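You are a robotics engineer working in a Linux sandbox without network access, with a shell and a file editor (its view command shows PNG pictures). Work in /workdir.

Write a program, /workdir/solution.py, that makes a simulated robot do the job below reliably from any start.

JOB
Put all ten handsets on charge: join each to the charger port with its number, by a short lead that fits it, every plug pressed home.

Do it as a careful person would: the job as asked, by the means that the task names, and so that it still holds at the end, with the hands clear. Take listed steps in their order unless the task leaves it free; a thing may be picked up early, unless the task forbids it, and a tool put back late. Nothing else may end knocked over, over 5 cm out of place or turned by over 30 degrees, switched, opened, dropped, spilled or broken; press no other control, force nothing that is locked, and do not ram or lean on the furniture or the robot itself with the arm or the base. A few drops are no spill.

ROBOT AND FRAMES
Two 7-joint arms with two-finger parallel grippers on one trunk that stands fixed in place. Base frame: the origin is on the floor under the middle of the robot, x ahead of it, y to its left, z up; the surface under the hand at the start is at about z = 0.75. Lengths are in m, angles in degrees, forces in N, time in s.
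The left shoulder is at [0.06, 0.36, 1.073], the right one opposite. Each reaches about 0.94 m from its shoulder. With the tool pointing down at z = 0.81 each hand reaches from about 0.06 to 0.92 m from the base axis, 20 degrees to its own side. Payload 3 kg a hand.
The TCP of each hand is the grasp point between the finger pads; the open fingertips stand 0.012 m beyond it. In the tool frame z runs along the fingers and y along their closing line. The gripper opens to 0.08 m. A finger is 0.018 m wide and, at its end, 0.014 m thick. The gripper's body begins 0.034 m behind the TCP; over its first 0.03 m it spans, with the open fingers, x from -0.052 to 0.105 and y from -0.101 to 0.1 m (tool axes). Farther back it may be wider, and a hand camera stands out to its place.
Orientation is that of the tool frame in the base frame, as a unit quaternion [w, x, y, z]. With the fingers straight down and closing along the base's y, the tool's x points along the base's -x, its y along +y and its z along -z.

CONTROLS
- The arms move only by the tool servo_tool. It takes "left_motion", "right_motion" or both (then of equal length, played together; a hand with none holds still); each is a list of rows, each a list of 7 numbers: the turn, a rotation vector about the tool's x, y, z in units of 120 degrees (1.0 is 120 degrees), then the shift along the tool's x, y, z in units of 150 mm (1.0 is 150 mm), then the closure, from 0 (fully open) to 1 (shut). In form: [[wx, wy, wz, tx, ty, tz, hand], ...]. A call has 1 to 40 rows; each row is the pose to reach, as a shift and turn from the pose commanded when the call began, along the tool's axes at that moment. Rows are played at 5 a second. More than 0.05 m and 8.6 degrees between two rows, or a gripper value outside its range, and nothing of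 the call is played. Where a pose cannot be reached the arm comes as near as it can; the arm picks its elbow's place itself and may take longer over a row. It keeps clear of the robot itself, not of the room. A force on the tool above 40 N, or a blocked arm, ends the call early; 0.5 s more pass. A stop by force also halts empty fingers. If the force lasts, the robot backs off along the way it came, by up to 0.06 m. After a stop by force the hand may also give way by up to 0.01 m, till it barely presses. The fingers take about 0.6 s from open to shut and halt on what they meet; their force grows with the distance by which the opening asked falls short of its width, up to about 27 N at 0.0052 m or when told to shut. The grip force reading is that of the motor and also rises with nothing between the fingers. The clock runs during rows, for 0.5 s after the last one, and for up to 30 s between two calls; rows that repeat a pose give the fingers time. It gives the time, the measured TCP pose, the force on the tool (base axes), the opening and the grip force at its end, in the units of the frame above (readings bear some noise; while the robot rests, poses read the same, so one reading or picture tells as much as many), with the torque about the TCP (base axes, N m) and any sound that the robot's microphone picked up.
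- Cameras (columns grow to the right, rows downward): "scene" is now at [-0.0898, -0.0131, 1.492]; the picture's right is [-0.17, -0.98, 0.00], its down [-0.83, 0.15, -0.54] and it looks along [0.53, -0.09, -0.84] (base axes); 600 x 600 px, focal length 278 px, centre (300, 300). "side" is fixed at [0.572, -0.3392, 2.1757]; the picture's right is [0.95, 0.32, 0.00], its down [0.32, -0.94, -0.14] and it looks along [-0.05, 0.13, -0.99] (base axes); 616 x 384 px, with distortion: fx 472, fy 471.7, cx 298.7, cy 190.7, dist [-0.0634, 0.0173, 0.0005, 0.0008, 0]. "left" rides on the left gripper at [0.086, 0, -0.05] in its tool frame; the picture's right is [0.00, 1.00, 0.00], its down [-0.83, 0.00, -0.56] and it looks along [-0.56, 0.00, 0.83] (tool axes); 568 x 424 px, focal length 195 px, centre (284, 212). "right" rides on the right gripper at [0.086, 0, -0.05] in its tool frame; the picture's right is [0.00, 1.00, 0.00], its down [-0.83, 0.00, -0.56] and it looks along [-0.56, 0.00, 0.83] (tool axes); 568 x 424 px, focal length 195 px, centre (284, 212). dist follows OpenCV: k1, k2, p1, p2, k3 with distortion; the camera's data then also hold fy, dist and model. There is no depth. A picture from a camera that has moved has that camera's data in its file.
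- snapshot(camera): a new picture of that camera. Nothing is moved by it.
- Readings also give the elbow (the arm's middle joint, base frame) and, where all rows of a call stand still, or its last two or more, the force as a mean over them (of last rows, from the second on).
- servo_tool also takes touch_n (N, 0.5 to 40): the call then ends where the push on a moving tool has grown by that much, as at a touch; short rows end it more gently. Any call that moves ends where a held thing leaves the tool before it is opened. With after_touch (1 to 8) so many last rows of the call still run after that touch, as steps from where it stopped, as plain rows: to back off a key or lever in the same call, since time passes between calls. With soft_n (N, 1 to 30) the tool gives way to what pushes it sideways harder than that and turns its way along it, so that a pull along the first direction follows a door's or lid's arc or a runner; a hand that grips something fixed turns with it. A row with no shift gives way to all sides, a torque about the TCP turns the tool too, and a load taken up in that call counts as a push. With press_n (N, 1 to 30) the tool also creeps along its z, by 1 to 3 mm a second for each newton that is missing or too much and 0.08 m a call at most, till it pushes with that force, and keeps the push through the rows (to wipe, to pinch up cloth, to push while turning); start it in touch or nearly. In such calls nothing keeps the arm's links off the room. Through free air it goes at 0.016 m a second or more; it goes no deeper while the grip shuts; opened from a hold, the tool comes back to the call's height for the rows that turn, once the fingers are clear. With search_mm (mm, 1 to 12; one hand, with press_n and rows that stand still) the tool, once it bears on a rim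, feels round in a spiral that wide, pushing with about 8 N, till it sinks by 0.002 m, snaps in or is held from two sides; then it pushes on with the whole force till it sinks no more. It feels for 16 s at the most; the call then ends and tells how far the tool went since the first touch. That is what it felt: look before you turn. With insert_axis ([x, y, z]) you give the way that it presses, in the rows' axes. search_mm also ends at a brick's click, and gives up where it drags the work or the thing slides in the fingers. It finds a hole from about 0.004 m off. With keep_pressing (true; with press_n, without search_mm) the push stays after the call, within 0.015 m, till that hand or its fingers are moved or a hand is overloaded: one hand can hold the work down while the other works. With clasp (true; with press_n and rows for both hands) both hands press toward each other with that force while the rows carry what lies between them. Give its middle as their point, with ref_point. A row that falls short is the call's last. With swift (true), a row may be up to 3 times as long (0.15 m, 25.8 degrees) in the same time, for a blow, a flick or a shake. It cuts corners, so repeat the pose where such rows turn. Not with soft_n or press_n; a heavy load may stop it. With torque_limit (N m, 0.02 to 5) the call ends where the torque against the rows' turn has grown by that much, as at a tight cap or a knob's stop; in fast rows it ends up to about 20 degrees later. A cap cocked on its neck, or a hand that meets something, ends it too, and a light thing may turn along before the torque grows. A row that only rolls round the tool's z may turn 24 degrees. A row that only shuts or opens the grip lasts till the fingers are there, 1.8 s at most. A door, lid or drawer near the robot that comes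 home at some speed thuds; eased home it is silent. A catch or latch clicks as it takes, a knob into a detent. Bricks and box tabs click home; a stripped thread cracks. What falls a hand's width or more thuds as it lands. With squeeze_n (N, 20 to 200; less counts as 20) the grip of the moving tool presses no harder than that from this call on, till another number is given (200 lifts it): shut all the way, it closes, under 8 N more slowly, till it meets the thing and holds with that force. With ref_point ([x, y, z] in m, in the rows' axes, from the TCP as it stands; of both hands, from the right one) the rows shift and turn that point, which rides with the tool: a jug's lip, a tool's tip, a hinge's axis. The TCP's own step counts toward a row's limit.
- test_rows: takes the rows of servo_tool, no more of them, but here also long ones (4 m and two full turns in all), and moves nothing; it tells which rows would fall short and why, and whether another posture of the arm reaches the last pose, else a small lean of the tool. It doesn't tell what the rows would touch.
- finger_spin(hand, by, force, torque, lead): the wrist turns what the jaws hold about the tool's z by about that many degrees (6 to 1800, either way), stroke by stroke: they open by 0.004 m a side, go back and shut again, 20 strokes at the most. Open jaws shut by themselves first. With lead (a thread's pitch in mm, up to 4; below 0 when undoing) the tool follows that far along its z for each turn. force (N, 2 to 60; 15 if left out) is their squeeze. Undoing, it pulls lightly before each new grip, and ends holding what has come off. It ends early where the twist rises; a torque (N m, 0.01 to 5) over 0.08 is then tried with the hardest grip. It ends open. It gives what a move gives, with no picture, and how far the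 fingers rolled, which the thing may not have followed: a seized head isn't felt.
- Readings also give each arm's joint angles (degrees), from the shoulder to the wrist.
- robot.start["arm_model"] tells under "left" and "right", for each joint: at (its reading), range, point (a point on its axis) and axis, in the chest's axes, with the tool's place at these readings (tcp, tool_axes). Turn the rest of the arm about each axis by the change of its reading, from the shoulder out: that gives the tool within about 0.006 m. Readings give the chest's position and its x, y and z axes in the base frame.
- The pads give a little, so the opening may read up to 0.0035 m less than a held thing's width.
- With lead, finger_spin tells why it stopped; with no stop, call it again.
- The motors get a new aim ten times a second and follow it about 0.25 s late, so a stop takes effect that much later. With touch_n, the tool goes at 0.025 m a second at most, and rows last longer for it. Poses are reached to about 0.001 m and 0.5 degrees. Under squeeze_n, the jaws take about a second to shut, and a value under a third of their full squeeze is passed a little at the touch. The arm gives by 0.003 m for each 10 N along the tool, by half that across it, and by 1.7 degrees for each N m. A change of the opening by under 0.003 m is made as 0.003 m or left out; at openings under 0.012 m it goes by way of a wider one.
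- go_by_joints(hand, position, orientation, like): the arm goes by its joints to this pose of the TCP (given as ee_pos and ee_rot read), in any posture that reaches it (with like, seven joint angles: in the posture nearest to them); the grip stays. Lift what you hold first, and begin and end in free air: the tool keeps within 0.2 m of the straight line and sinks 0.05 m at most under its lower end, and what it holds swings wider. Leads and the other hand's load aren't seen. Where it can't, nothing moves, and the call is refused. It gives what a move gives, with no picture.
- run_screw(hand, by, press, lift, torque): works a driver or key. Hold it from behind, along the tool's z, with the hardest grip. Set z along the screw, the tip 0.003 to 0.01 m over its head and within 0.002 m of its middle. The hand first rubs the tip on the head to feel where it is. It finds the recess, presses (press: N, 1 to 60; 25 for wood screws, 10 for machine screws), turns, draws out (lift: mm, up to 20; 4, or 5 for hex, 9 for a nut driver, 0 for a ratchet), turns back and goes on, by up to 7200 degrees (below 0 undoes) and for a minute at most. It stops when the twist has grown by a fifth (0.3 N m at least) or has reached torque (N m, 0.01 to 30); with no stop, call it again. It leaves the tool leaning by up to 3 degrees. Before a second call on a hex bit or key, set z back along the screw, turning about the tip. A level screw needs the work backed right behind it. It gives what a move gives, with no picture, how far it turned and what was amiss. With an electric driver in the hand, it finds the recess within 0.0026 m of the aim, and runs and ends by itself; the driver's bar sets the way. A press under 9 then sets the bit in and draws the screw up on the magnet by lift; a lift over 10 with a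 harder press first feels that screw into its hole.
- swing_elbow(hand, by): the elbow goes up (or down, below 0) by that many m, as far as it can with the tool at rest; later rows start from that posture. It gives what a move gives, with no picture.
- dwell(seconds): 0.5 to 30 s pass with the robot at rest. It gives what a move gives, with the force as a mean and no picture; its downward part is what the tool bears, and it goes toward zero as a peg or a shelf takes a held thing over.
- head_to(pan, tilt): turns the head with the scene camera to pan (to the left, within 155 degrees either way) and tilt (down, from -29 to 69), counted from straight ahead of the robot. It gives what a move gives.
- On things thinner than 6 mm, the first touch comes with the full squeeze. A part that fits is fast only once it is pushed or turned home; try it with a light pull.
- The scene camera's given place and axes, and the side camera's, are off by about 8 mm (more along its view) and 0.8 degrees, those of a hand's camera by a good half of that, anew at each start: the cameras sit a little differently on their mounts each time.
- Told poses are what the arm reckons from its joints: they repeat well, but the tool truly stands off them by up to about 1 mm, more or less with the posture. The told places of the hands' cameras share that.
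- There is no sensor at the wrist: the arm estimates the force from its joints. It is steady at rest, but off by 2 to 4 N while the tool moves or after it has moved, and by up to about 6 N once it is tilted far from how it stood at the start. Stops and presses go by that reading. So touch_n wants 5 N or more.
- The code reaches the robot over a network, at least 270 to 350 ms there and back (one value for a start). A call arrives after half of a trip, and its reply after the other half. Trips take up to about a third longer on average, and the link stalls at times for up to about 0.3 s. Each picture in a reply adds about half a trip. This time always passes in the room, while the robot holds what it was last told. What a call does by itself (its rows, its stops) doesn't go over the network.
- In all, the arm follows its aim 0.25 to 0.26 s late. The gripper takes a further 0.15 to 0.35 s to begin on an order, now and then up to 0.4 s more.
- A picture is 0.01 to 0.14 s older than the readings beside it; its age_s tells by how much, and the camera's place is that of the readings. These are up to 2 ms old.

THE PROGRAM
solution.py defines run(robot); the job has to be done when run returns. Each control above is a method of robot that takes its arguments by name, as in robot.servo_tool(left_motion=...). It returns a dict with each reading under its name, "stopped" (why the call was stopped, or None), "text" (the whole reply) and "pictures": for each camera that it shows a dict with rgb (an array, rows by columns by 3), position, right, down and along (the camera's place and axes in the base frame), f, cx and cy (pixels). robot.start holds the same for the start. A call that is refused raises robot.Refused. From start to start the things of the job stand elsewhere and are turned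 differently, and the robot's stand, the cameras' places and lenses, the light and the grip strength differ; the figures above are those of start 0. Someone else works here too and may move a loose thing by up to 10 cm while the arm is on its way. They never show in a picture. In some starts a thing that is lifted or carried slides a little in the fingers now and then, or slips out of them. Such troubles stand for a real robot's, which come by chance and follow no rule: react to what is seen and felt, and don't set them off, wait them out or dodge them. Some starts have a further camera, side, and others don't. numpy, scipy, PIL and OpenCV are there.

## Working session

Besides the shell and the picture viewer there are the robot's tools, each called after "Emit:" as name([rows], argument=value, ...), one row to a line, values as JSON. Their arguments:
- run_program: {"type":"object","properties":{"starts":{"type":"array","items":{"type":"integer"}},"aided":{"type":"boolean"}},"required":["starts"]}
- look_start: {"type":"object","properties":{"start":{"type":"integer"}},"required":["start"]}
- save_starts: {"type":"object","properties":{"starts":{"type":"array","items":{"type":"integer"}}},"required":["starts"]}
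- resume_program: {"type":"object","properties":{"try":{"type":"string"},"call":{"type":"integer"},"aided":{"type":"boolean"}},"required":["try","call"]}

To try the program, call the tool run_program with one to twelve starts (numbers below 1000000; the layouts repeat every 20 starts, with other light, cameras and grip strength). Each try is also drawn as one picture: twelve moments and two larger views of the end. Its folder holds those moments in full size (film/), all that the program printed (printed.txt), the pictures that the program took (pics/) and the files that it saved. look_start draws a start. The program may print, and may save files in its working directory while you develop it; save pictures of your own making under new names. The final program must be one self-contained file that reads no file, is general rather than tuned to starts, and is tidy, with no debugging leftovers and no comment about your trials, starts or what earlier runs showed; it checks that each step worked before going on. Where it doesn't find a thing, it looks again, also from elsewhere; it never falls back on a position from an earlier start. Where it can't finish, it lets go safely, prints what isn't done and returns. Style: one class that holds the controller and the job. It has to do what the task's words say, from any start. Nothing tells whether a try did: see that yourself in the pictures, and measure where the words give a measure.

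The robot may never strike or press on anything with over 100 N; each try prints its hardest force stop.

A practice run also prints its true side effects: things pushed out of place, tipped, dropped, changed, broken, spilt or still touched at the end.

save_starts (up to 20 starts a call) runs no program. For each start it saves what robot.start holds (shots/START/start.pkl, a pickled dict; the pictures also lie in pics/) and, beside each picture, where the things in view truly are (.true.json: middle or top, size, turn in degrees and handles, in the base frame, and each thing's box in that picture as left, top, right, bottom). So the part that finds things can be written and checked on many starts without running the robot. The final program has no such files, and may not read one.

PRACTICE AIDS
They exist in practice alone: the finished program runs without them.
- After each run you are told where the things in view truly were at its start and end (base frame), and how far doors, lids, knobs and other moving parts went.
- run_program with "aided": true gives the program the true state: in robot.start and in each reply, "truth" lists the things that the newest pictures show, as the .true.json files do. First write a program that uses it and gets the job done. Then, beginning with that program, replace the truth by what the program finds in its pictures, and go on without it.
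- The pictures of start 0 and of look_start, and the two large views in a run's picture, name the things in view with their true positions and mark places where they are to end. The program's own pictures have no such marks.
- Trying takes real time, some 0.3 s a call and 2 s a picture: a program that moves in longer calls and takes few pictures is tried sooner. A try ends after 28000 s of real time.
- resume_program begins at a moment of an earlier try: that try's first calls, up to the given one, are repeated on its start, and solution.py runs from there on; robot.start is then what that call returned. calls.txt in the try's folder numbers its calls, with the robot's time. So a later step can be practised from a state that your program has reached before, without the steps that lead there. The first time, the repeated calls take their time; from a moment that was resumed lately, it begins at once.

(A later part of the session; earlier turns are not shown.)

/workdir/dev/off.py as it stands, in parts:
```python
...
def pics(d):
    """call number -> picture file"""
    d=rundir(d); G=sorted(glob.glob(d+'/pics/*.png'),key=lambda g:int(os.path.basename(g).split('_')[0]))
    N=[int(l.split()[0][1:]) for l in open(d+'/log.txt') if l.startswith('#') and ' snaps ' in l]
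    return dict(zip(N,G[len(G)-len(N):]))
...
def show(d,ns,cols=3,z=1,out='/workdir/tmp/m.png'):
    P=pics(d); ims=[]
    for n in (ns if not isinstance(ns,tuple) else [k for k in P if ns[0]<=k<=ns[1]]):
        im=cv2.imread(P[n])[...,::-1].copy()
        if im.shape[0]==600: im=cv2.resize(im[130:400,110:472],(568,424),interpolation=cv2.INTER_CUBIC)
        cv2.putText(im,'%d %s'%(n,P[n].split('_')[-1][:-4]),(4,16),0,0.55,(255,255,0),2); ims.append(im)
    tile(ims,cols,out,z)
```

```bash
cd /workdir; cat src/c_kin.py; cat dev/j6.py; cat dev/dbg.py; cat dev/mk.sh
```

```text
# ---------------------------------------------------------------- arms

HAND_POINTS = np.vstack([box_points(*box) for box in HAND_BOXES])


def finger_points(opening):
    return grid([-0.009, 0.009], np.outer([-1, 1], opening / 2 + np.array([0, 0.016])).ravel(), [-0.03, -0.01, 0.012])


def arm_chain(model, chest, side):
    axes = np.array(model['axis'], float)
    return Thing(side=side, at=np.radians(model['at']), limits=np.array(model['range'], float),
                 points=np.array(model['point']) + chest, axes=axes / np.linalg.norm(axes, axis=1)[:, None],
                 tcp=np.array(model['tcp']) + chest, R=np.array(model['tool_axes'], float).T)


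def forward(arm, q):
    """The tool's pose, and each joint's point and axis, at the joint angles q (radians)."""
    R, t, points, axes = np.eye(3), np.zeros(3), [], []
    for point, axis, change in zip(arm.points, arm.axes, q - arm.at):
        points.append(R @ point + t)
        axes.append(R @ axis)
        R = R @ cv2.Rodrigues(axis * change)[0]
        t = points[-1] - R @ point
    return R @ arm.tcp + t, R @ arm.R, np.array(points), np.array(axes)


def swing(arm, p):
    """How far the arm is swung toward the other one when its tool is at p, in degrees."""
    return np.degrees(np.arctan2(arm.side * (arm.points[0, 1] - p[1]), p[0] - arm.points[0, 0]))


def tilt_and_yaw(arm, pose):
    """The tool's tilt (a rotation vector) and its camera's heading, wound the way that the wrist must wind."""
    p, R = pose
    tilt = Rotation.align_vectors([R[:, 2]], [-Z])[0]
    x, y, _ = tilt.inv().apply(R[:, 0])
    return np.r_[tilt.as_rotvec(), wound(np.degrees(np.arctan2(y, x)), arm.side * (135 - swing(arm, p)))]


def posture(arm, pose):
    """The elbow-up joint angles (degrees) for a tool pose and where the arm's parts then are, or None."""
    p, R = pose
    swung = swing(arm, p)
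    q = np.radians([0.8 * swung, 0, 0.2 * swung, 130, 0, 55, arm.side * tilt_and_yaw(arm, pose)[3] - 180 + swung])
    for _ in range(25):
        tcp, axes_now, points, axes = forward(arm, q)
        miss = np.r_[p - tcp, 0.3 * cv2.Rodrigues(R @ axes_now.T)[0].ravel()]
        if np.linalg.norm(miss) < 5e-4:
            elbow, wrist = points[3], points[5]
            forearm = wrist + FOREARM @ [-arm.side * axes[5], unit(elbow - wrist)]
            return Thing(angles=wound(np.degrees(q), arm.limits.mean(1)), elbow=elbow, wrist=wrist, forearm=forearm)
        J = np.vstack([np.cross(axes, tcp - points).T, 0.3 * axes.T])
        step = J.T @ np.linalg.solve(J @ J.T + 2e-4 * np.eye(6), miss)
        q = q + step * min(1, 0.4 / np.abs(step).max())
    return None


def route(arm, start, via, end, step=0.046):
    """Evenly spaced poses from start through the points via to end, turning the way that the wrist allows."""
    points = np.array([start[0], *via, end[0]])
    gone = np.r_[0, np.cumsum(np.linalg.norm(np.diff(points, axis=0), axis=1))]
    first, last = tilt_and_yaw(arm, start), tilt_and_yaw(arm, end)
    degrees = np.linalg.norm(np.r_[np.degrees(last - first)[:3], last[3] - first[3]])
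    way = []
    for share in np.linspace(0, 1, int(max(gone[-1] / step, degrees / 7.6)) + 2)[1:]:
        *tilt, yaw = first + (last - first) * share
        way.append((np.array([np.interp(share * gone[-1], gone, column) for column in points.T]),
                    Rotation.from_rotvec(tilt).as_matrix() @ tool(yaw)))
    return way

STATE = None
def verdict(j):
    """truth of standing plugs seen in the newest pictures"""
    T = [t for t in j.truth if 'plug' in t['name'] and t['centre'][2] > 0.775]
    out = []
    for t in sorted(T, key=lambda t: (-round(j.local(np.array(t['centre']))[1] / PITCH - .5), t['centre'][2])):
        u, v, z = j.local(np.array(t['centre']))
        out.append('%d%s:%d/%s' % (round(5.5 - v / PITCH), t['name'][0], round(z * 1000), t.get('tilt')))
    return ' '.join(out)
import builtins
def quiet(*a, **k):
    if not (a and str(a[0]).startswith('handset')): builtins.print(*a, **k)
def run(robot):
    j = Dbg(robot)
    globals()['print'] = quiet
    try:
        if STATE:
            import base64, zlib
            vars(j).update(pickle.loads(zlib.decompress(base64.b64decode(STATE))))
        else:
            j.survey()
            j.log(j.origin, j.yaw, j.mount, [(s.colour, j.local(s.socket)) for s in j.slots])
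        fails = 0
        for slot in j.order():
            if slot.ends_in == 2: continue
            j.limit = j.state['t'] + 750
            j.connect(slot)
            j.peek('right'); j.log('< VERDICT', verdict(j))
            fails += slot.ends_in < 2
            if fails > 1 or j.state["t"] > 2700: break
        for hand in HANDS: j.park(hand)
        j.peek('scene'); j.log('< VERDICT', verdict(j))
        j.log('END')
        print([s.ends_in for s in j.slots], round(j.state['t']), dict(j.heard), j.doubts)
    except Exception:
        j.limit = 1e9
        traceback.print_exc(limit=-2)
        j.peek('left', 'right', 'scene')


import pickle, time, functools, traceback
def brief(a):
    if isinstance(a, Thing):
        if hasattr(a, 'score'): return '<%s %s%s %.2f (%.4f,%.4f) %d c%d>' % (a.colour[0], a.kind, ' edge' * a.on_edge, a.score, *a.face[:2], a.yaw, len(a.cable))
        if hasattr(a, 'number'): return '<slot %d>' % a.number
        if hasattr(a, 'along'): return '<held %s face %s w %.4f>' % (a.kind, np.round(a.face, 4), a.width)
        return '<>'
    if isinstance(a, (list, tuple)): return '[' + ' '.join(map(brief, a)) + ']'
    if isinstance(a, np.ndarray):
        if a.shape == (3, 3): return 'R(yaw %d z %s)' % (np.degrees(np.arctan2(a[1, 0], a[0, 0])), np.round(a[:, 2], 2))
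        return str(np.round(a, 4))
    if isinstance(a, float): return '%.3f' % a
    return '' if callable(a) else str(a)
class Dbg(ChargingJob):
    TRACED = 'survey scan look_closely pick fetch take_lead choose_plug hand_over press_home plug_in_wide find_free_end plug_in_small recover lay_anew lay_out seat_wide set_down inspect'.split()
    def __init__(s, robot):
        s.logf = open('log.txt', 'w'); s.n = 0; s.t0 = time.time(); s.stack = []; s.truth = []
        super().__init__(robot)
        for name in s.TRACED:
            if hasattr(s, name): setattr(s, name, s.traced(name, getattr(s, name)))
    def traced(s, name, f):
        def g(*a, **k):
            if name in ('plug_in_wide', 'plug_in_small', 'seat_wide', 'press_home'): s.save()
            s.log('>' * (len(s.stack) + 1), name, brief(a)); s.stack.append(name)
            try: r = f(*a, **k)
            except Setback as e:
                if not hasattr(e, 'seen'): e.seen = 1; s.log('!!! SETBACK in', name, e)
                raise
            finally: s.stack.pop()
            if r is not None and r is not True and name != "inspect" or name in ('pick', 'hand_over'): s.log('<' * (len(s.stack) + 1), name, brief(r), brief(list(s.held.values())))
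            return r
        return g
    def save(s):
        light = lambda p: Thing(**{**vars(p), 'plan': None})
        d = {k: getattr(s, k) for k in ('opening', 'held', 'mount', 'origin', 'yaw', 'slots')}
        d['loose'] = {z: [light(p) for p in P] for z, P in s.loose.items()}; d['arms'] = s.arms
        pickle.dump(d, open('s%04d.pkl' % s.n, 'wb'))
    def log(s, *a):
        with np.printoptions(precision=4, suppress=True, linewidth=200):
            print(*a, file=s.logf, flush=True)
    limit = 1e9
    def call(s, control, **kw):
        if s.state['t'] > s.limit: raise RuntimeError('too long')
        r = super().call(control, **kw); s.n += 1
        hs = [h for h in HANDS if h + '_motion' in kw or kw.get('hand') == h]
        txt = r.get('text', '')
        extra = [l.replace('tool went since the first touch','') for l in txt.split('\n') if 'heard' in l or 'first touch' in l or 'search' in l or 'short' in l[:60] or 'reach' in l[:80]]
        s.log('#%d t=%.1f r=%d %s' % (s.n, s.state['t'], time.time() - s.t0, control[:5]),
              *['%s=%s' % (k[:5], len(v) if 'motion' in k else v) for k, v in kw.items() if k not in ('position', 'orientation', 'like', 'insert_axis')],
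              *['| p=%s w=%.4f F=%s q=%s' % (s.state[h + '_ee_pos'], s.width(h), s.state[h + '_force'], np.round(s.state[h + '_joint angles']).astype(int).tolist()) for h in hs],
              'STOP ' + r['stopped'].replace('stopped in row','').replace('; the commanded pose is now the measured one','').replace('it sank and bears again, or is held from two sides','sank') if r.get('stopped') else '', *extra)
        if r.get('truth'): s.truth = r['truth']
        return r
    PEEK = False
    def move(s, ways, **k):
        super().move(ways, **k)
        if s.PEEK and any(0.001 < s.width(h) < 0.02 for h in HANDS) and not all(len(w) == 1 and np.allclose(w[0][0], s.pose(h)[0], atol=0.002) and s.opening[h] == 0 and not s.held[h] for h, w in ways.items()) and s.stack[-1] in s.PEEK:
            s.peek('scene', *[h for h in HANDS if s.pose(h)[0][2] < 1.2])
    def press_home(s, hand, hole, yaw):
        s.peek(hand); return super().press_home(hand, hole, yaw)
    def peek(s, *cams):
        for c in cams:
            r = s.call('snapshot', camera=c)
            T = [t for t in r.get('truth') or [] if t['centre'][2] > 0.758 and 'plug' in t['name'] and s.PEEK]
            if T: s.log('    TRUTH', *['%s %s y%s t%s;' % (t['name'][:7], t['centre'], t.get('yaw'), t.get('tilt')) for t in T])
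    def look(s, hand):
        v = super().look(hand)
        pickle.dump(dict(vars(v), rgb=None, clear=int(v.clear[:, 100].sum()), tag=s.stack[-1] if s.stack else '', mount=s.mount[hand], origin=s.origin, yaw=s.yaw, truth=s.truth), open('v%04d.pkl' % s.n, 'wb'))
        return v
#!/bin/bash
# usage: dev/mk.sh dev/experiment.py [runs/X/sNNNN.pkl]  -> solution.py
cd /workdir; cat src/[a-y]_*.py dev/dbg.py $1 > solution.py
if [ -n "$2" ]; then python3 - "$2" <<'P'
import sys,base64,zlib
s=open('solution.py').read()
open('solution.py','w').write(s.replace('STATE = None','STATE = %r'%base64.b64encode(zlib.compress(open(sys.argv[1],'rb').read())).decode()))
P
fi
python3 -m py_compile solution.py
```

```bash
cd /workdir; cat dev/lg.sh; cat dev/off.py; ls runs | tail -8; grep -n "^#37[0-9] \|^#38[0-2] " runs/037_start54/log.txt | cut -c1-260
```

```text
#!/bin/bash
# short log: dev/lg.sh rundir  (events only)
python3 - "$@" <<'P'
import sys,re
n=0;w=int(sys.argv[2]) if len(sys.argv)>2 else 130;out=[]
for l in open(f'/workdir/runs/{sys.argv[1]}/log.txt'):
    l=l0=l.rstrip()
    if l.startswith('#'):
        n=int(l.split()[0][1:])
        if 'press=' in l:
            m=re.search(r'p=\[[^,]*, [^,]*, ([^\]]*)\]',l); d=re.search(r' : (\[.*?\])',l); out[-1]+=' [%s%.1f%s%s]'%('' if 'searc' in l else 'R',float(m.group(1))*1000,' %.0f,%.0f,%.0f'%tuple(1000*v for v in eval(d.group(1))) if d and 'snap' not in l else '','+' if 'snap' in l else '')
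        elif 'STOP' in l or 'heard' in l: out.append('   #%d %s'%(n,re.sub(r' q=\[[^\]]*\]','',l.split('|',1)[-1])[:w]))
        continue
    l=re.sub(r'(\d\.\d\d\d)\d',r'\1',l); l=re.sub(r'[\[\]<>]|(?<=\D)0(?=\.)','',l[3:]).join([l[:3],'']) if 0 else l; l=(lambda x:x)(l.replace(' [None None]','').replace(' 1.090]','').replace(' 0.900]',''))
    if re.match(r'>+ (plug_in_wide|fetch|pick|lay_anew|lay_out|set_down|restage|drag)|!',l):
        l=re.sub(r'^>+ ','',l).replace('plug_in_','').replace('SETBACK in ','')
        out.append('%d %s'%(n,l[:w]))
    elif re.match(r'<+ (pick|hand_over)',l): out[-1]+=' w'+(re.findall(r' w ([\d.]+)',l0)+['...--'])[0][3:]
print('\n'.join(out))
P
import pickle,glob,json,time,sys,os,copy,traceback
exec(''.join(open(f).read() for f in sorted(glob.glob('/workdir/src/[a-y]_*.py')))+open('/workdir/dev/dbg.py').read())
np.set_printoptions(precision=4,suppress=True,linewidth=170)
def rundir(d):
    d=str(d); g=glob.glob(f'/workdir/runs/{d}') or sorted(glob.glob(f'/workdir/runs/{d.zfill(3)}_*')); return g[0]
def draw(plan,plugs,z=1.0):
    im=plan.rgb.copy(); im[~plan.seen]//=2; im=cv2.resize(im,None,fx=z,fy=z,interpolation=cv2.INTER_CUBIC)
    for p in plugs:
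        L,w,t,tip=PLUGS[p.kind][:4]; h=(t if p.on_edge else w)/2+0.002
        o=np.array([[0,h],[tip+0.002,0],[0,-h],[-L,-h],[-L,h]])
        q=((placed(np.array([[*p.face[:2],p.yaw]]),o)[0]-plan.low)/plan.step+0.5)[:,::-1]*z-0.5
        col=(255,0,0) if p.kind=='wide' else (0,0,255)
        cv2.polylines(im,[np.round(q*8).astype(np.int32)],True,col,1,cv2.LINE_AA,3)
        for c in p.cable: cv2.circle(im,tuple(int(v) for v in (c[:2]-plan.low)[::-1]/plan.step*z),1,(0,200,0),-1)
        cv2.putText(im,'%d%s'%(p.score*100,'e' if p.on_edge else ''),tuple(int(v) for v in q[3]+[6,0]),0,0.4,col,1)
    return im
def pics(d):
    """call number -> picture file"""
    d=rundir(d); G=sorted(glob.glob(d+'/pics/*.png'),key=lambda g:int(os.path.basename(g).split('_')[0]))
    N=[int(l.split()[0][1:]) for l in open(d+'/log.txt') if l.startswith('#') and ' snaps ' in l]
    return dict(zip(N,G[len(G)-len(N):]))
def views(d,tag=None,hand=None,n=None):
    out=[]; P=pics(d); d=rundir(d)
    for f in sorted(glob.glob(d+'/v*.pkl')):
        k=int(f[-8:-4])
        if n is not None and k not in np.atleast_1d(n): continue
        v=Thing(**pickle.load(open(f,'rb'))); v.n=k; v.run=d
        if (tag and v.tag not in tag.split()) or (hand and v.hand!=hand): continue
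        v.file=P[k]; v.rgb=cv2.imread(v.file)[...,::-1].copy(); c=np.zeros(v.rgb.shape[:2],np.uint8); c[2:v.clear+2,2:-2]=1; v.clear=c
        out.append(v)
    return out
def job(v=None,start=0):
    j=ChargingJob(Thing(start=pickle.load(open(f'/workdir/shots/{start}/start.pkl','rb'))))
    if v is not None: j.origin,j.yaw=v.origin,v.yaw
    return j
def tile(ims,cols,out='/workdir/tmp/m.png',z=1):
    h=max(i.shape[0] for i in ims);w=max(i.shape[1] for i in ims); W=np.zeros((h*-(-len(ims)//cols),w*cols,3),np.uint8)
    for k,i in enumerate(ims): W[k//cols*h:k//cols*h+i.shape[0],k%cols*w:k%cols*w+i.shape[1]]=i
    cv2.imwrite(out,cv2.resize(W[...,::-1],None,fx=z,fy=z,interpolation=cv2.INTER_AREA if z<1 else cv2.INTER_CUBIC))
def show(d,ns,cols=3,z=1,out='/workdir/tmp/m.png'):
    P=pics(d); ims=[]
    for n in (ns if not isinstance(ns,tuple) else [k for k in P if ns[0]<=k<=ns[1]]):
        im=cv2.imread(P[n])[...,::-1].copy()
        if im.shape[0]==600: im=cv2.resize(im[130:400,110:472],(568,424),interpolation=cv2.INTER_CUBIC)
        cv2.putText(im,'%d %s'%(n,P[n].split('_')[-1][:-4]),(4,16),0,0.55,(255,255,0),2); ims.append(im)
    tile(ims,cols,out,z)
033_start45
034_start45
035_start40
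036_start40
037_start54
037_start55
037_start56
037_start58
539:#370 t=823.5 r=878 servo left_=1 | p=[0.3346, 0.0271, 0.7629] w=0.0118 F=[-0.1, 1.0, 1.3] q=[42, 22, 6, 148, -13, 10, -29] 
541:#371 t=829.2 r=884 servo left_=12 | p=[0.3405, -0.0265, 0.8821] w=0.0118 F=[-1.1, 0.4, -0.1] q=[61, 6, -12, 151, 144, 41, -163] 
543:#372 t=831.7 r=886 go_by hand=right | p=[0.3525, -0.0709, 1.0597] w=0.0325 F=[1.4, -0.3, -0.9] q=[37, -28, -1, 152, 37, 50, -92] 
544:#373 t=834.1 r=888 servo right=8 | p=[0.3477, -0.0511, 0.9116] w=0.0325 F=[-0.6, -0.1, -0.6] q=[45, -6, -1, 155, 60, 29, -114] 
545:#374 t=835.5 r=889 servo touch=10 right=3 | p=[0.3452, -0.0449, 0.9005] w=0.0325 F=[0.7, -0.7, -0.4] q=[46, -4, -1, 154, 64, 29, -117] 
546:#375 t=838.7 r=892 servo right=11 | p=[0.345, -0.0446, 0.9007] w=0.0245 F=[-0.8, 0.8, -1.1] q=[43, -4, 2, 154, 64, 29, -27] 
547:#376 t=840.1 r=893 servo right=1 | p=[0.3448, -0.0447, 0.9006] w=0.0075 F=[-1.7, 0.1, -1.4] q=[43, -4, 2, 154, 64, 29, -27] 
548:#377 t=841.5 r=895 servo left_=1 | p=[0.3405, -0.0265, 0.882] w=0.0323 F=[-1.4, 1.0, 1.3] q=[62, 6, -12, 151, 144, 41, -163] 
549:#378 t=843.5 r=898 servo left_=6 | p=[0.3242, 0.0363, 0.9707] w=0.0323 F=[0.2, 1.9, -0.9] q=[59, -19, -12, 162, 129, 28, -151] 
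550:#379 t=844.8 r=899 servo left_=3 | p=[0.3276, 0.032, 0.9885] w=0.0325 F=[-0.9, 1.3, 2.4] q=[60, -21, -12, 161, 126, 26, -147] STOP  2 (right hand): the force on the tool passed its limit at 40 N (the readings are from after the stop) (hand on the other arm
553:#380 t=845.8 r=901 servo left_=1 | p=[0.3277, 0.0319, 0.9874] w=0.0325 F=[-1.1, 1.7, 2.0] q=[60, -21, -12, 161, 126, 26, -147] 
554:#381 t=847.9 r=903 servo left_=5 | p=[0.3084, 0.1073, 1.0324] w=0.0323 F=[-1.0, -0.1, 0.3] q=[76, -53, -31, 174, 94, 3, -125] 
555:#382 t=849.1 r=905 servo left_=2 | p=[0.3483, 0.0651, 1.0594] w=0.0323 F=[-2.1, 1.0, -0.6] q=[81, -41, -33, 162, 96, 6, -124] 
```

```bash
cd /workdir; sed -n '/^#395 /,/^#420 /p' runs/037_start54/log.txt | cut -c1-230; echo; sed -n '/^#630 /,/^#662 /p' runs/037_start54/log.txt | cut -c1-230
```

```text
#395 t=875.7 r=925 snaps camer=left 
<< find_free_end <b black 0.70 (0.3124,0.0389) 91 c40> [None None]
>> pick [left <b black 0.70 (0.3124,0.0389) 91 c40> 0.900]
>>> look_closely [left <b black 0.70 (0.3124,0.0389) 91 c40> <>]
#396 t=878.9 r=926 servo left_=3 | p=[0.3752, -0.0335, 1.0594] w=0.0323 F=[0.3, 1.4, -0.8] q=[37, 1, 9, 117, 14, 76, 41] 
#397 t=881.8 r=927 go_by hand=left | p=[0.3126, 0.0405, 1.0599] w=0.0323 F=[-0.3, 0.0, -0.8] q=[41, -24, 10, 145, 5, 59, -41] 
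#398 t=883.6 r=928 servo left_=5 | p=[0.3114, 0.042, 0.8384] w=0.0323 F=[0.1, 0.4, -1.4] q=[39, 6, 12, 155, -4, 20, -35] 
#399 t=883.6 r=929 snaps camer=left 
<<< look_closely <b black 0.79 (0.3131,0.0297) 90 c5> [None None]
#400 t=886.3 r=930 servo left_=4 | p=[0.3135, 0.0317, 0.7828] w=0.0203 F=[-1.1, 2.1, 0.8] q=[42, 17, 7, 152, -12, 11, -29] 
#401 t=888.5 r=931 servo touch=14 left_=7 | p=[0.3131, 0.0321, 0.7631] w=0.0203 F=[-0.5, 1.8, 1.9] q=[44, 21, 5, 151, -14, 8, -28] 
#402 t=889.9 r=932 servo left_=1 | p=[0.3132, 0.0321, 0.7632] w=0.0115 F=[0.1, 0.6, -0.1] q=[43, 21, 6, 150, -13, 9, -28] 
<< pick True [<held black face [-0.0024  0.      0.0074] w 0.0115> None]
#403 t=895.7 r=938 servo left_=12 | p=[0.3397, -0.0269, 0.8815] w=0.0115 F=[-0.6, 1.7, -0.1] q=[74, 6, -23, 151, 144, 41, -162] 
>> hand_over [left]
#404 t=898.2 r=940 go_by hand=right | p=[0.3518, -0.073, 1.0593] w=0.0800 F=[-0.3, -0.4, 0.4] q=[37, -28, -1, 153, 37, 50, -92] 
#405 t=900.6 r=942 servo right=8 | p=[0.3456, -0.0516, 0.9116] w=0.0323 F=[-1.3, -0.6, -1.1] q=[46, -6, -2, 155, 61, 30, -115] 
#406 t=902.2 r=943 servo touch=10 right=3 | p=[0.3448, -0.0461, 0.9004] w=0.0323 F=[-0.2, -1.8, 0.2] q=[47, -4, -1, 155, 66, 28, -118] 
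#407 t=905.2 r=946 servo right=11 | p=[0.3399, -0.0462, 0.9007] w=0.0248 F=[-15.0, -3.8, 3.3] q=[44, -4, 2, 155, 66, 29, -28] 
#408 t=906.6 r=948 servo right=1 | p=[0.341, -0.0454, 0.9034] w=0.0000 F=[-14.5, -1.1, 8.9] q=[44, -5, 2, 155, 66, 29, -28] 
#409 t=908.1 r=949 servo right=1 | p=[0.342, -0.0496, 0.9005] w=0.0222 F=[-9.4, -12.1, 0.3] q=[43, -4, 1, 155, 65, 30, -28] 
#410 t=909.3 r=951 servo right=1 | p=[0.3438, -0.0472, 0.9] w=0.0215 F=[-13.3, -16.2, 0.8] q=[44, -4, 2, 155, 66, 28, -29] 
#411 t=915.1 r=959 servo right=1 | p=[0.3425, -0.0435, 0.9025] w=0.0020 F=[-18.3, -4.6, 8.9] q=[44, -4, 2, 155, 66, 28, -29] 
#412 t=916.3 r=961 servo right=1 | p=[0.3439, -0.0472, 0.8998] w=0.0215 F=[-14.0, -16.3, 2.5] q=[44, -4, 2, 155, 66, 28, -29] 
#413 t=917.3 r=962 servo right=1 | p=[0.3441, -0.0462, 0.8999] w=0.0215 F=[-14.5, -17.9, 1.8] q=[44, -4, 2, 154, 66, 29, -29] 
#414 t=919.5 r=964 servo right=1 | p=[0.3427, -0.0415, 0.9033] w=0.0000 F=[-19.9, -5.9, 10.0] q=[44, -4, 2, 154, 66, 29, -28] 
#415 t=920.9 r=966 servo right=1 | p=[0.3447, -0.0461, 0.9005] w=0.0220 F=[-14.5, -16.5, 2.6] q=[44, -4, 2, 154, 66, 29, -29] 
#416 t=922.0 r=968 servo right=1 | p=[0.3443, -0.0459, 0.9004] w=0.0220 F=[-14.4, -16.9, 2.3] q=[44, -4, 2, 155, 66, 28, -28] 
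#417 t=927.9 r=974 servo right=1 | p=[0.3431, -0.0417, 0.9035] w=0.0015 F=[-17.3, -5.2, 9.9] q=[44, -4, 2, 154, 66, 29, -28] 
!!! SETBACK in hand_over the plug was not taken over
> recover [<slot 5>]
#418 t=929.3 r=976 servo right=1 | p=[0.3446, -0.0465, 0.9002] w=0.0232 F=[-13.0, -17.3, 0.8] q=[44, -4, 2, 155, 66, 28, -28] 
#419 t=931.1 r=978 servo right=5 | p=[0.3578, -0.0858, 0.9766] w=0.0257 F=[0.2, 2.3, -6.1] q=[37, -19, -1, 158, 48, 39, -15] 
#420 t=932.3 r=980 servo right=2 | p=[0.3586, -0.0872, 1.062] w=0.0255 F=[0.6, -0.8, -0.7] q=[35, -30, -1, 154, 37, 50, -3]  heard: pop, thud

#630 t=1400.6 r=1379 servo left_=9 | p=[0.3792, -0.1755, 0.9431] w=0.0262 F=[0.5, 0.7, -0.5] q=[46, 20, 17, 115, -37, 43, 89] 
> plug_in_small [<slot 6>]
>> find_free_end [<slot 6>]
#631 t=1403.4 r=1380 servo left_=9 | p=[0.3751, -0.0721, 1.0601] w=0.0323 F=[-1.5, 1.2, -0.2] q=[32, 6, 18, 112, 14, 76, 44] 
#632 t=1404.8 r=1380 servo left_=3 | p=[0.3752, -0.0714, 0.953] w=0.0323 F=[-0.3, 1.1, 0.0] q=[32, 14, 18, 118, 13, 62, 43] 
#633 t=1404.8 r=1381 snaps camer=left 
<< find_free_end <w white 0.83 (0.3079,-0.0028) 95 c40> [None None]
>> pick [left <w white 0.83 (0.3079,-0.0028) 95 c40> 0.900]
>>> look_closely [left <w white 0.83 (0.3079,-0.0028) 95 c40> <>]
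#634 t=1407.3 r=1382 servo left_=3 | p=[0.3747, -0.0713, 1.0599] w=0.0323 F=[-1.4, 0.8, -1.5] q=[31, 6, 18, 112, 14, 76, 45] 
#635 t=1410.1 r=1384 go_by hand=left | p=[0.3074, -0.0009, 1.0598] w=0.0323 F=[-0.3, 0.5, -0.2] q=[42, -19, 12, 140, 4, 58, -32] 
#636 t=1412.0 r=1384 servo left_=5 | p=[0.3074, -0.0017, 0.8388] w=0.0323 F=[-1.0, 0.9, 0.4] q=[41, 9, 14, 149, -6, 22, -25] 
#637 t=1412.0 r=1385 snaps camer=left 
<<< look_closely <w white 0.79 (0.3088,-0.0045) 95 c8> [None None]
#638 t=1415.3 r=1387 servo left_=7 | p=[0.3099, -0.0027, 0.7827] w=0.0293 F=[-1.0, 1.4, 0.0] q=[43, 20, 10, 147, -14, 14, -42] 
#639 t=1417.5 r=1388 servo touch=14 left_=7 | p=[0.3092, -0.0028, 0.7635] w=0.0293 F=[0.1, 1.2, 1.2] q=[45, 23, 8, 146, -16, 11, -41] 
#640 t=1418.9 r=1389 servo left_=1 | p=[0.3092, -0.0028, 0.7635] w=0.0112 F=[0.1, 1.2, 1.1] q=[45, 23, 8, 146, -16, 11, -41] 
<< pick True [<held white face [-0.0018  0.      0.01  ] w 0.0112> None]
#641 t=1424.9 r=1396 servo left_=13 | p=[0.3698, -0.0919, 0.9436] w=0.0112 F=[-1.5, 1.9, -0.6] q=[46, 6, 9, 139, 140, 28, -155] 
>> hand_over [left]
#642 t=1427.4 r=1399 go_by hand=right | p=[0.3831, -0.1389, 1.0599] w=0.0323 F=[0.8, -0.7, -1.2] q=[25, -29, -2, 152, 35, 57, -101] 
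#643 t=1429.6 r=1401 servo right=7 | p=[0.3765, -0.118, 0.9699] w=0.0325 F=[0.1, 0.7, -1.4] q=[30, -18, -1, 157, 45, 43, -110] 
#644 t=1431.0 r=1402 servo touch=10 right=3 | p=[0.3754, -0.1119, 0.9597] w=0.0323 F=[-0.2, 0.5, -0.8] q=[31, -16, 0, 157, 46, 41, -111] 
#645 t=1434.0 r=1405 servo right=11 | p=[0.3759, -0.1123, 0.9597] w=0.0243 F=[0.6, -1.7, -1.0] q=[23, -16, 8, 156, 49, 43, -22] 
#646 t=1435.6 r=1407 servo right=1 | p=[0.3758, -0.1122, 0.9606] w=0.0060 F=[0.4, 0.0, 1.6] q=[23, -16, 8, 156, 49, 43, -23] 
#647 t=1437.0 r=1408 servo left_=1 | p=[0.3702, -0.0922, 0.9441] w=0.0320 F=[-0.3, -0.1, 0.9] q=[46, 6, 9, 138, 140, 28, -155] 
#648 t=1439.0 r=1409 servo left_=6 | p=[0.3529, -0.0284, 1.0305] w=0.0320 F=[-1.9, 0.8, -2.2] q=[45, -16, 8, 150, 122, 24, -134] 
#649 t=1440.1 r=1410 servo left_=1 | p=[0.3529, -0.0282, 1.0599] w=0.0320 F=[-1.6, -0.5, -0.5] q=[46, -19, 8, 150, 116, 22, -126] 
#650 t=1444.0 r=1414 go_by hand=left | p=[0.3596, 0.4002, 1.4002] w=0.0320 F=[-2.1, 1.3, -0.5] q=[-5, -34, -2, 101, -1, 113, -56] 
<< hand_over None [None <held white face [ 0.     -0.      0.0241] w 0.0060>]
#651 t=1446.4 r=1416 servo right=8 | p=[0.508, -0.1722, 0.9589] w=0.0060 F=[0.4, 1.1, -0.3] q=[4, -1, 18, 138, 0, 43, 23] 
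>> press_home [right [ 0.5083 -0.1717  0.902 ] 180]
#652 t=1446.4 r=1417 snaps camer=right 
#653 t=1448.3 r=1419 servo right=3 | p=[0.5084, -0.1712, 0.9412] w=0.0060 F=[1.6, 1.1, -0.3] q=[4, 1, 18, 139, 0, 40, 23] 
#654 t=1453.4 r=1425 servo right=10 press=20 searc=5 | p=[0.5085, -0.171, 0.9249] w=0.0060 F=[-0.5, 0.5, 1.4] q=[5, 3, 18, 140, -2, 37, 24] STOP  10 (right hand): sank the right : [-0.0002, -0.0002, -0.0055] heard: snap
#655 t=1454.8 r=1426 servo right=1 | p=[0.5086, -0.171, 0.9249] w=0.0260 F=[0.5, 0.7, -0.7] q=[5, 3, 18, 140, -2, 37, 24] 
#656 t=1457.7 r=1430 servo right=10 | p=[0.5238, -0.1714, 1.0645] w=0.0260 F=[1.1, -1.0, -1.1] q=[4, -8, 17, 129, 3, 59, 20]  heard: pop
> inspect []
#657 t=1459.3 r=1432 servo right=4 | p=[0.5314, -0.3431, 1.0599] w=0.0320 F=[1.5, -0.5, 0.2] q=[-4, -3, 6, 122, 1, 77, 1] 
#658 t=1459.3 r=1433 snaps camer=right 
#659 t=1461.0 r=1433 servo right=2 | p=[0.5315, -0.2713, 1.0589] w=0.0320 F=[1.0, -0.8, -0.9] q=[0, -2, 10, 120, 3, 76, 9] 
#660 t=1461.0 r=1434 snaps camer=right 
#661 t=1462.9 r=1434 servo right=2 | p=[0.5313, -0.2027, 1.0607] w=0.0320 F=[0.8, -1.3, -0.5] q=[4, 0, 13, 117, 4, 76, 15] 
#662 t=1462.9 r=1435 snaps camer=right 
```

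```bash
cd /workdir; dev/lg.sh 037_start55 110 | sed -n '20,200p' | cut -c1-150
```

```text
390 wide [<slot 6>]
393 fetch [<w wide 0.79 (0.633,0.148) 300 c56> right]
410 pick [right <w wide 0.88 (0.306,-0.043) 275 c56> w152 w075 [805.1+]
436 pick [left <w white 0.84 (0.338,-0.014) 90 c43> w120 w060 [925.8+]
460 wide [<slot 2>]
468 fetch [<b wide 0.80 (0.529,0.106) 254 c56> right]
484 pick [right <b wide 0.88 (0.308,-0.037) 289 c18> w152 w073 [803.3+]
509 pick [left <b black 0.71 (0.340,0.113) 90 c56> w120 w073 [897.6+]
533 wide [<slot 4>]
541 fetch [<w wide 0.88 (0.386,-0.476) 102 c56> right]
559 pick [right <w wide 0.80 (0.300,-0.055) 246 c23> w165 w072 [806.4+]
592 lay_anew [<slot 4> -0.090]
   #599  p=[0.4287, -0.0951, 0.8274] w=0.0075 F=[2.1, 0.8, 0.9]  heard: pop [795.6+]
616 lay_anew [<slot 4> -0.090]
   #622  p=[0.4283, -0.0949, 0.8264] w=0.0074 F=[0.6, -0.2, 0.7]  heard: pop [797.9+]
633 pick [left <w white 0.73 (0.358,0.022) 190 c4> w114 w063 [933.5+]
656 wide [<slot 3>]
664 pick [right <w wide 0.81 (0.448,0.156) 255 c28> w153 w074 [799.9+]
690 pick [left <w white 0.83 (0.323,0.109) 96 c43> w110
   #706  p=[0.3262, 0.0409, 1.0466] w=0.0319 F=[-0.4, 0.1, 0.6] STOP  2 (right hand): the force on the tool passed its
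706 !!! hand_over stopped in row 2 (right hand): the force on the tool passed its limit at 40 N (the readings are 
709 set_down [right <slot 3>]
721 pick [left <w white edge 0.76 (0.309,0.090) 69 c41> w062 w059 [932.1 -4,2,-3] [R930.1] [929.4 5,-4,-3] [R928.3] [930.1 -1,6,-2] [R924.4]
764 !!! press_home the plug did not go home
765 set_down [right <slot 3>]
   #773  p=[0.306, -0.0016, 1.0605] w=0.0800 F=[-0.7, 1.2, 2.0]  heard: thud
777 lay_out [<slot 3> <w white edge 0.72 (0.394,-0.028) 327 c28>]
782 !!! look_closely the plug is not where it was seen
790 lay_out [<slot 3> <w white edge 0.71 (0.394,-0.029) 326 c28>]
795 !!! look_closely the plug is not where it was seen
803 lay_out [<slot 3> <w white edge 0.74 (0.395,-0.029) 327 c28>]
808 !!! look_closely the plug is not where it was seen
816 lay_out [<slot 3> <w white edge 0.70 (0.395,-0.028) 327 c28>]
821 !!! look_closely the plug is not where it was seen
835 pick [left <w white 0.78 (0.361,0.082) 205 c47>
841 !!! pick the plug does not lie squarely in the fingers
847 wide [<slot 1>]
854 fetch [<w wide 0.93 (0.487,-0.403) 87 c56> right]
869 pick [right <w wide 0.86 (0.304,-0.028) 240 c25> w152 w079 [807.5+]
895 lay_out [<slot 1> <w white 0.78 (0.318,0.134) 90 c24>]
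912 lay_out [<slot 1> <w white edge 0.70 (0.358,0.063) 228 c5>]
   #920  p=[0.3549, 0.1416, 0.7841] w=0.0060 F=[-0.5, -0.2, 0.4]  heard: pop
926 lay_anew [<slot 1> -0.115]
   #932  p=[0.4271, 0.0185, 0.8262] w=0.0074 F=[1.9, -0.7, 1.2]  heard: pop [802.5 0,1,-2] [R796.9+]
946 lay_out [<slot 1> <w white edge 0.75 (0.372,0.130) 43 c3>]
964 lay_anew [<slot 1> -0.065]
   #970  p=[0.4278, 0.0188, 0.827] w=0.0074 F=[1.7, -0.4, -0.1]  heard: pop [796.9+]
981 lay_out [<slot 1> <w white 0.62 (0.354,0.181) 72 c38>]
993 !!! small the free end does not come to lie within reach
1014 pick [left <w white 0.83 (0.286,0.074) 106 c40> w109 w060 [926.1+]
```

```bash
cd /workdir; dev/lg.sh 037_start56 110 | tail -42 | cut -c1-170
```

```text
   #525  p=[0.3428, 0.0818, 0.9914] w=0.0323 F=[2.4, 1.4, -1.1] STOP  4 (right hand): the force on the tool passed its
525 !!! hand_over stopped in row 4 (right hand): the force on the tool passed its limit at 40 N (the readings are 
528 set_down [right <slot 2>]
540 pick [left <b black edge 0.81 (0.323,0.082) 50 c4> w072 w075 [895.3+]
567 wide [<slot 4>]
575 pick [right <w wide 0.87 (0.465,-0.480) 60 c56> w151
590 !!! hand_over the plug was not taken over
593 set_down [right <slot 4>]
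602 wide [<slot 4>]
605 pick [right <w wide 0.88 (0.314,-0.051) 239 c23> w151 w073 [803.9+]
632 pick [left <w white 0.73 (0.314,0.049) 87 c43> w112 w060 [926.7+]
656 wide [<slot 3>]
663 fetch [<w wide 0.81 (0.617,-0.336) 65 c56> right]
674 fetch [<w wide 0.90 (0.567,-0.405) 47 c56> right]
691 pick [right <w wide 0.88 (0.309,0.008) 260 c52> w153 w073 [803.8+]
716 pick [left <w white 0.73 (0.298,0.094) 99 c22> w112
   #733  p=[0.3213, 0.0432, 1.0423] w=0.0323 F=[1.6, 0.2, -1.8] STOP  2 (left hand): the force on the tool passed its 
733 !!! hand_over stopped in row 2 (left hand): the force on the tool passed its limit at 40 N (the readings are f
736 set_down [right <slot 3>]
748 pick [left <w white 0.62 (0.299,0.065) 150 c17>
751 !!! look_closely the plug is not where it was seen
759 pick [left <w white 0.61 (0.300,0.065) 150 c17>
762 !!! look_closely the plug is not where it was seen
770 lay_out [<slot 3> <w white edge 0.74 (0.396,0.032) 354 c18>]
775 !!! look_closely the plug is not where it was seen
783 lay_out [<slot 3> <w white edge 0.73 (0.396,0.032) 353 c18>]
788 !!! look_closely the plug is not where it was seen
796 lay_out [<slot 3> <w white edge 0.74 (0.395,0.033) 354 c18>]
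801 !!! look_closely the plug is not where it was seen
809 lay_out [<slot 3> <w white edge 0.78 (0.395,0.032) 353 c18>]
814 !!! look_closely the plug is not where it was seen
820 wide [<slot 1>]
828 fetch [<w wide 0.77 (0.622,0.102) 273 c56> right]
839 pick [right <w wide 0.81 (0.588,0.136) 317 c56> w154 w073 [809.2 5,-1,-1] [809.8 1,0,-0] [807.8 2,2,-4] [R807.7]
873 !!! press_home the plug did not go home
874 set_down [left <slot 1>]
883 wide [<slot 1>]
886 fetch [<w white edge 0.76 (0.330,0.069) 90 c20> right]
   #896  p=[0.3309, 0.117, 1.0602] w=0.0060 F=[-0.1, -0.2, 0.8]  heard: pop, thud
911 pick [right <w wide 0.79 (0.303,-0.028) 11 c4> w154 w083 [798.7+]
952 lay_out [<slot 1> <w white 0.64 (0.322,0.135) 98 c39>]
969 pick [left <w white 0.84 (0.294,0.078) 116 c39> w112 w060 [926.4+]
```

```bash
cd /workdir; sed -n '/^#578 /,/^#634 /p' runs/037_start55/log.txt | grep -v "^#.*servo\|go_by" | cut -c1-150; python3 - <<'P'
exec(open('/workdir/dev/off.py').read())
print([k for k in pics('037_start55') if 575<k<640])
show('037_start55',(584,632),3,0.8)
P
```

```text
>>> press_home [left [ 0.4318 -0.0955  0.779 ] 180]
#579 t=1272.4 r=1273 snaps camer=left 
> plug_in_small [<slot 4>]
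>> find_free_end [<slot 4>]
#586 t=1286.2 r=1291 snaps camer=left 
#589 t=1290.6 r=1294 snaps camer=left 
#592 t=1297.0 r=1297 snaps camer=left 
<< find_free_end <w white edge 0.70 (0.3991,-0.2392) 293 c23> [None None]
>> lay_anew [<slot 4> -0.090]
>>> seat_wide [left <slot 4> -0.090]
>>>> press_home [left [ 0.4318 -0.0955  0.779 ] 180]
#603 t=1323.7 r=1335 snaps camer=left 
>> find_free_end [<slot 4>]
#610 t=1338.3 r=1355 snaps camer=left 
#613 t=1343.3 r=1358 snaps camer=left 
#616 t=1349.0 r=1361 snaps camer=left 
>> lay_anew [<slot 4> -0.090]
>>> seat_wide [left <slot 4> -0.090]
>>>> press_home [left [ 0.4318 -0.0955  0.779 ] 180]
#626 t=1373.0 r=1391 snaps camer=left 
>> find_free_end [<slot 4>]
#633 t=1389.9 r=1414 snaps camer=left 
<< find_free_end <w white 0.73 (0.3587,0.0226) 190 c4> [None None]
>> pick [left <w white 0.73 (0.3587,0.0226) 190 c4> 0.900]
>>> look_closely [left <w white 0.73 (0.3587,0.0226) 190 c4> <>]
[579, 586, 589, 592, 603, 610, 613, 616, 626, 633, 636]
```

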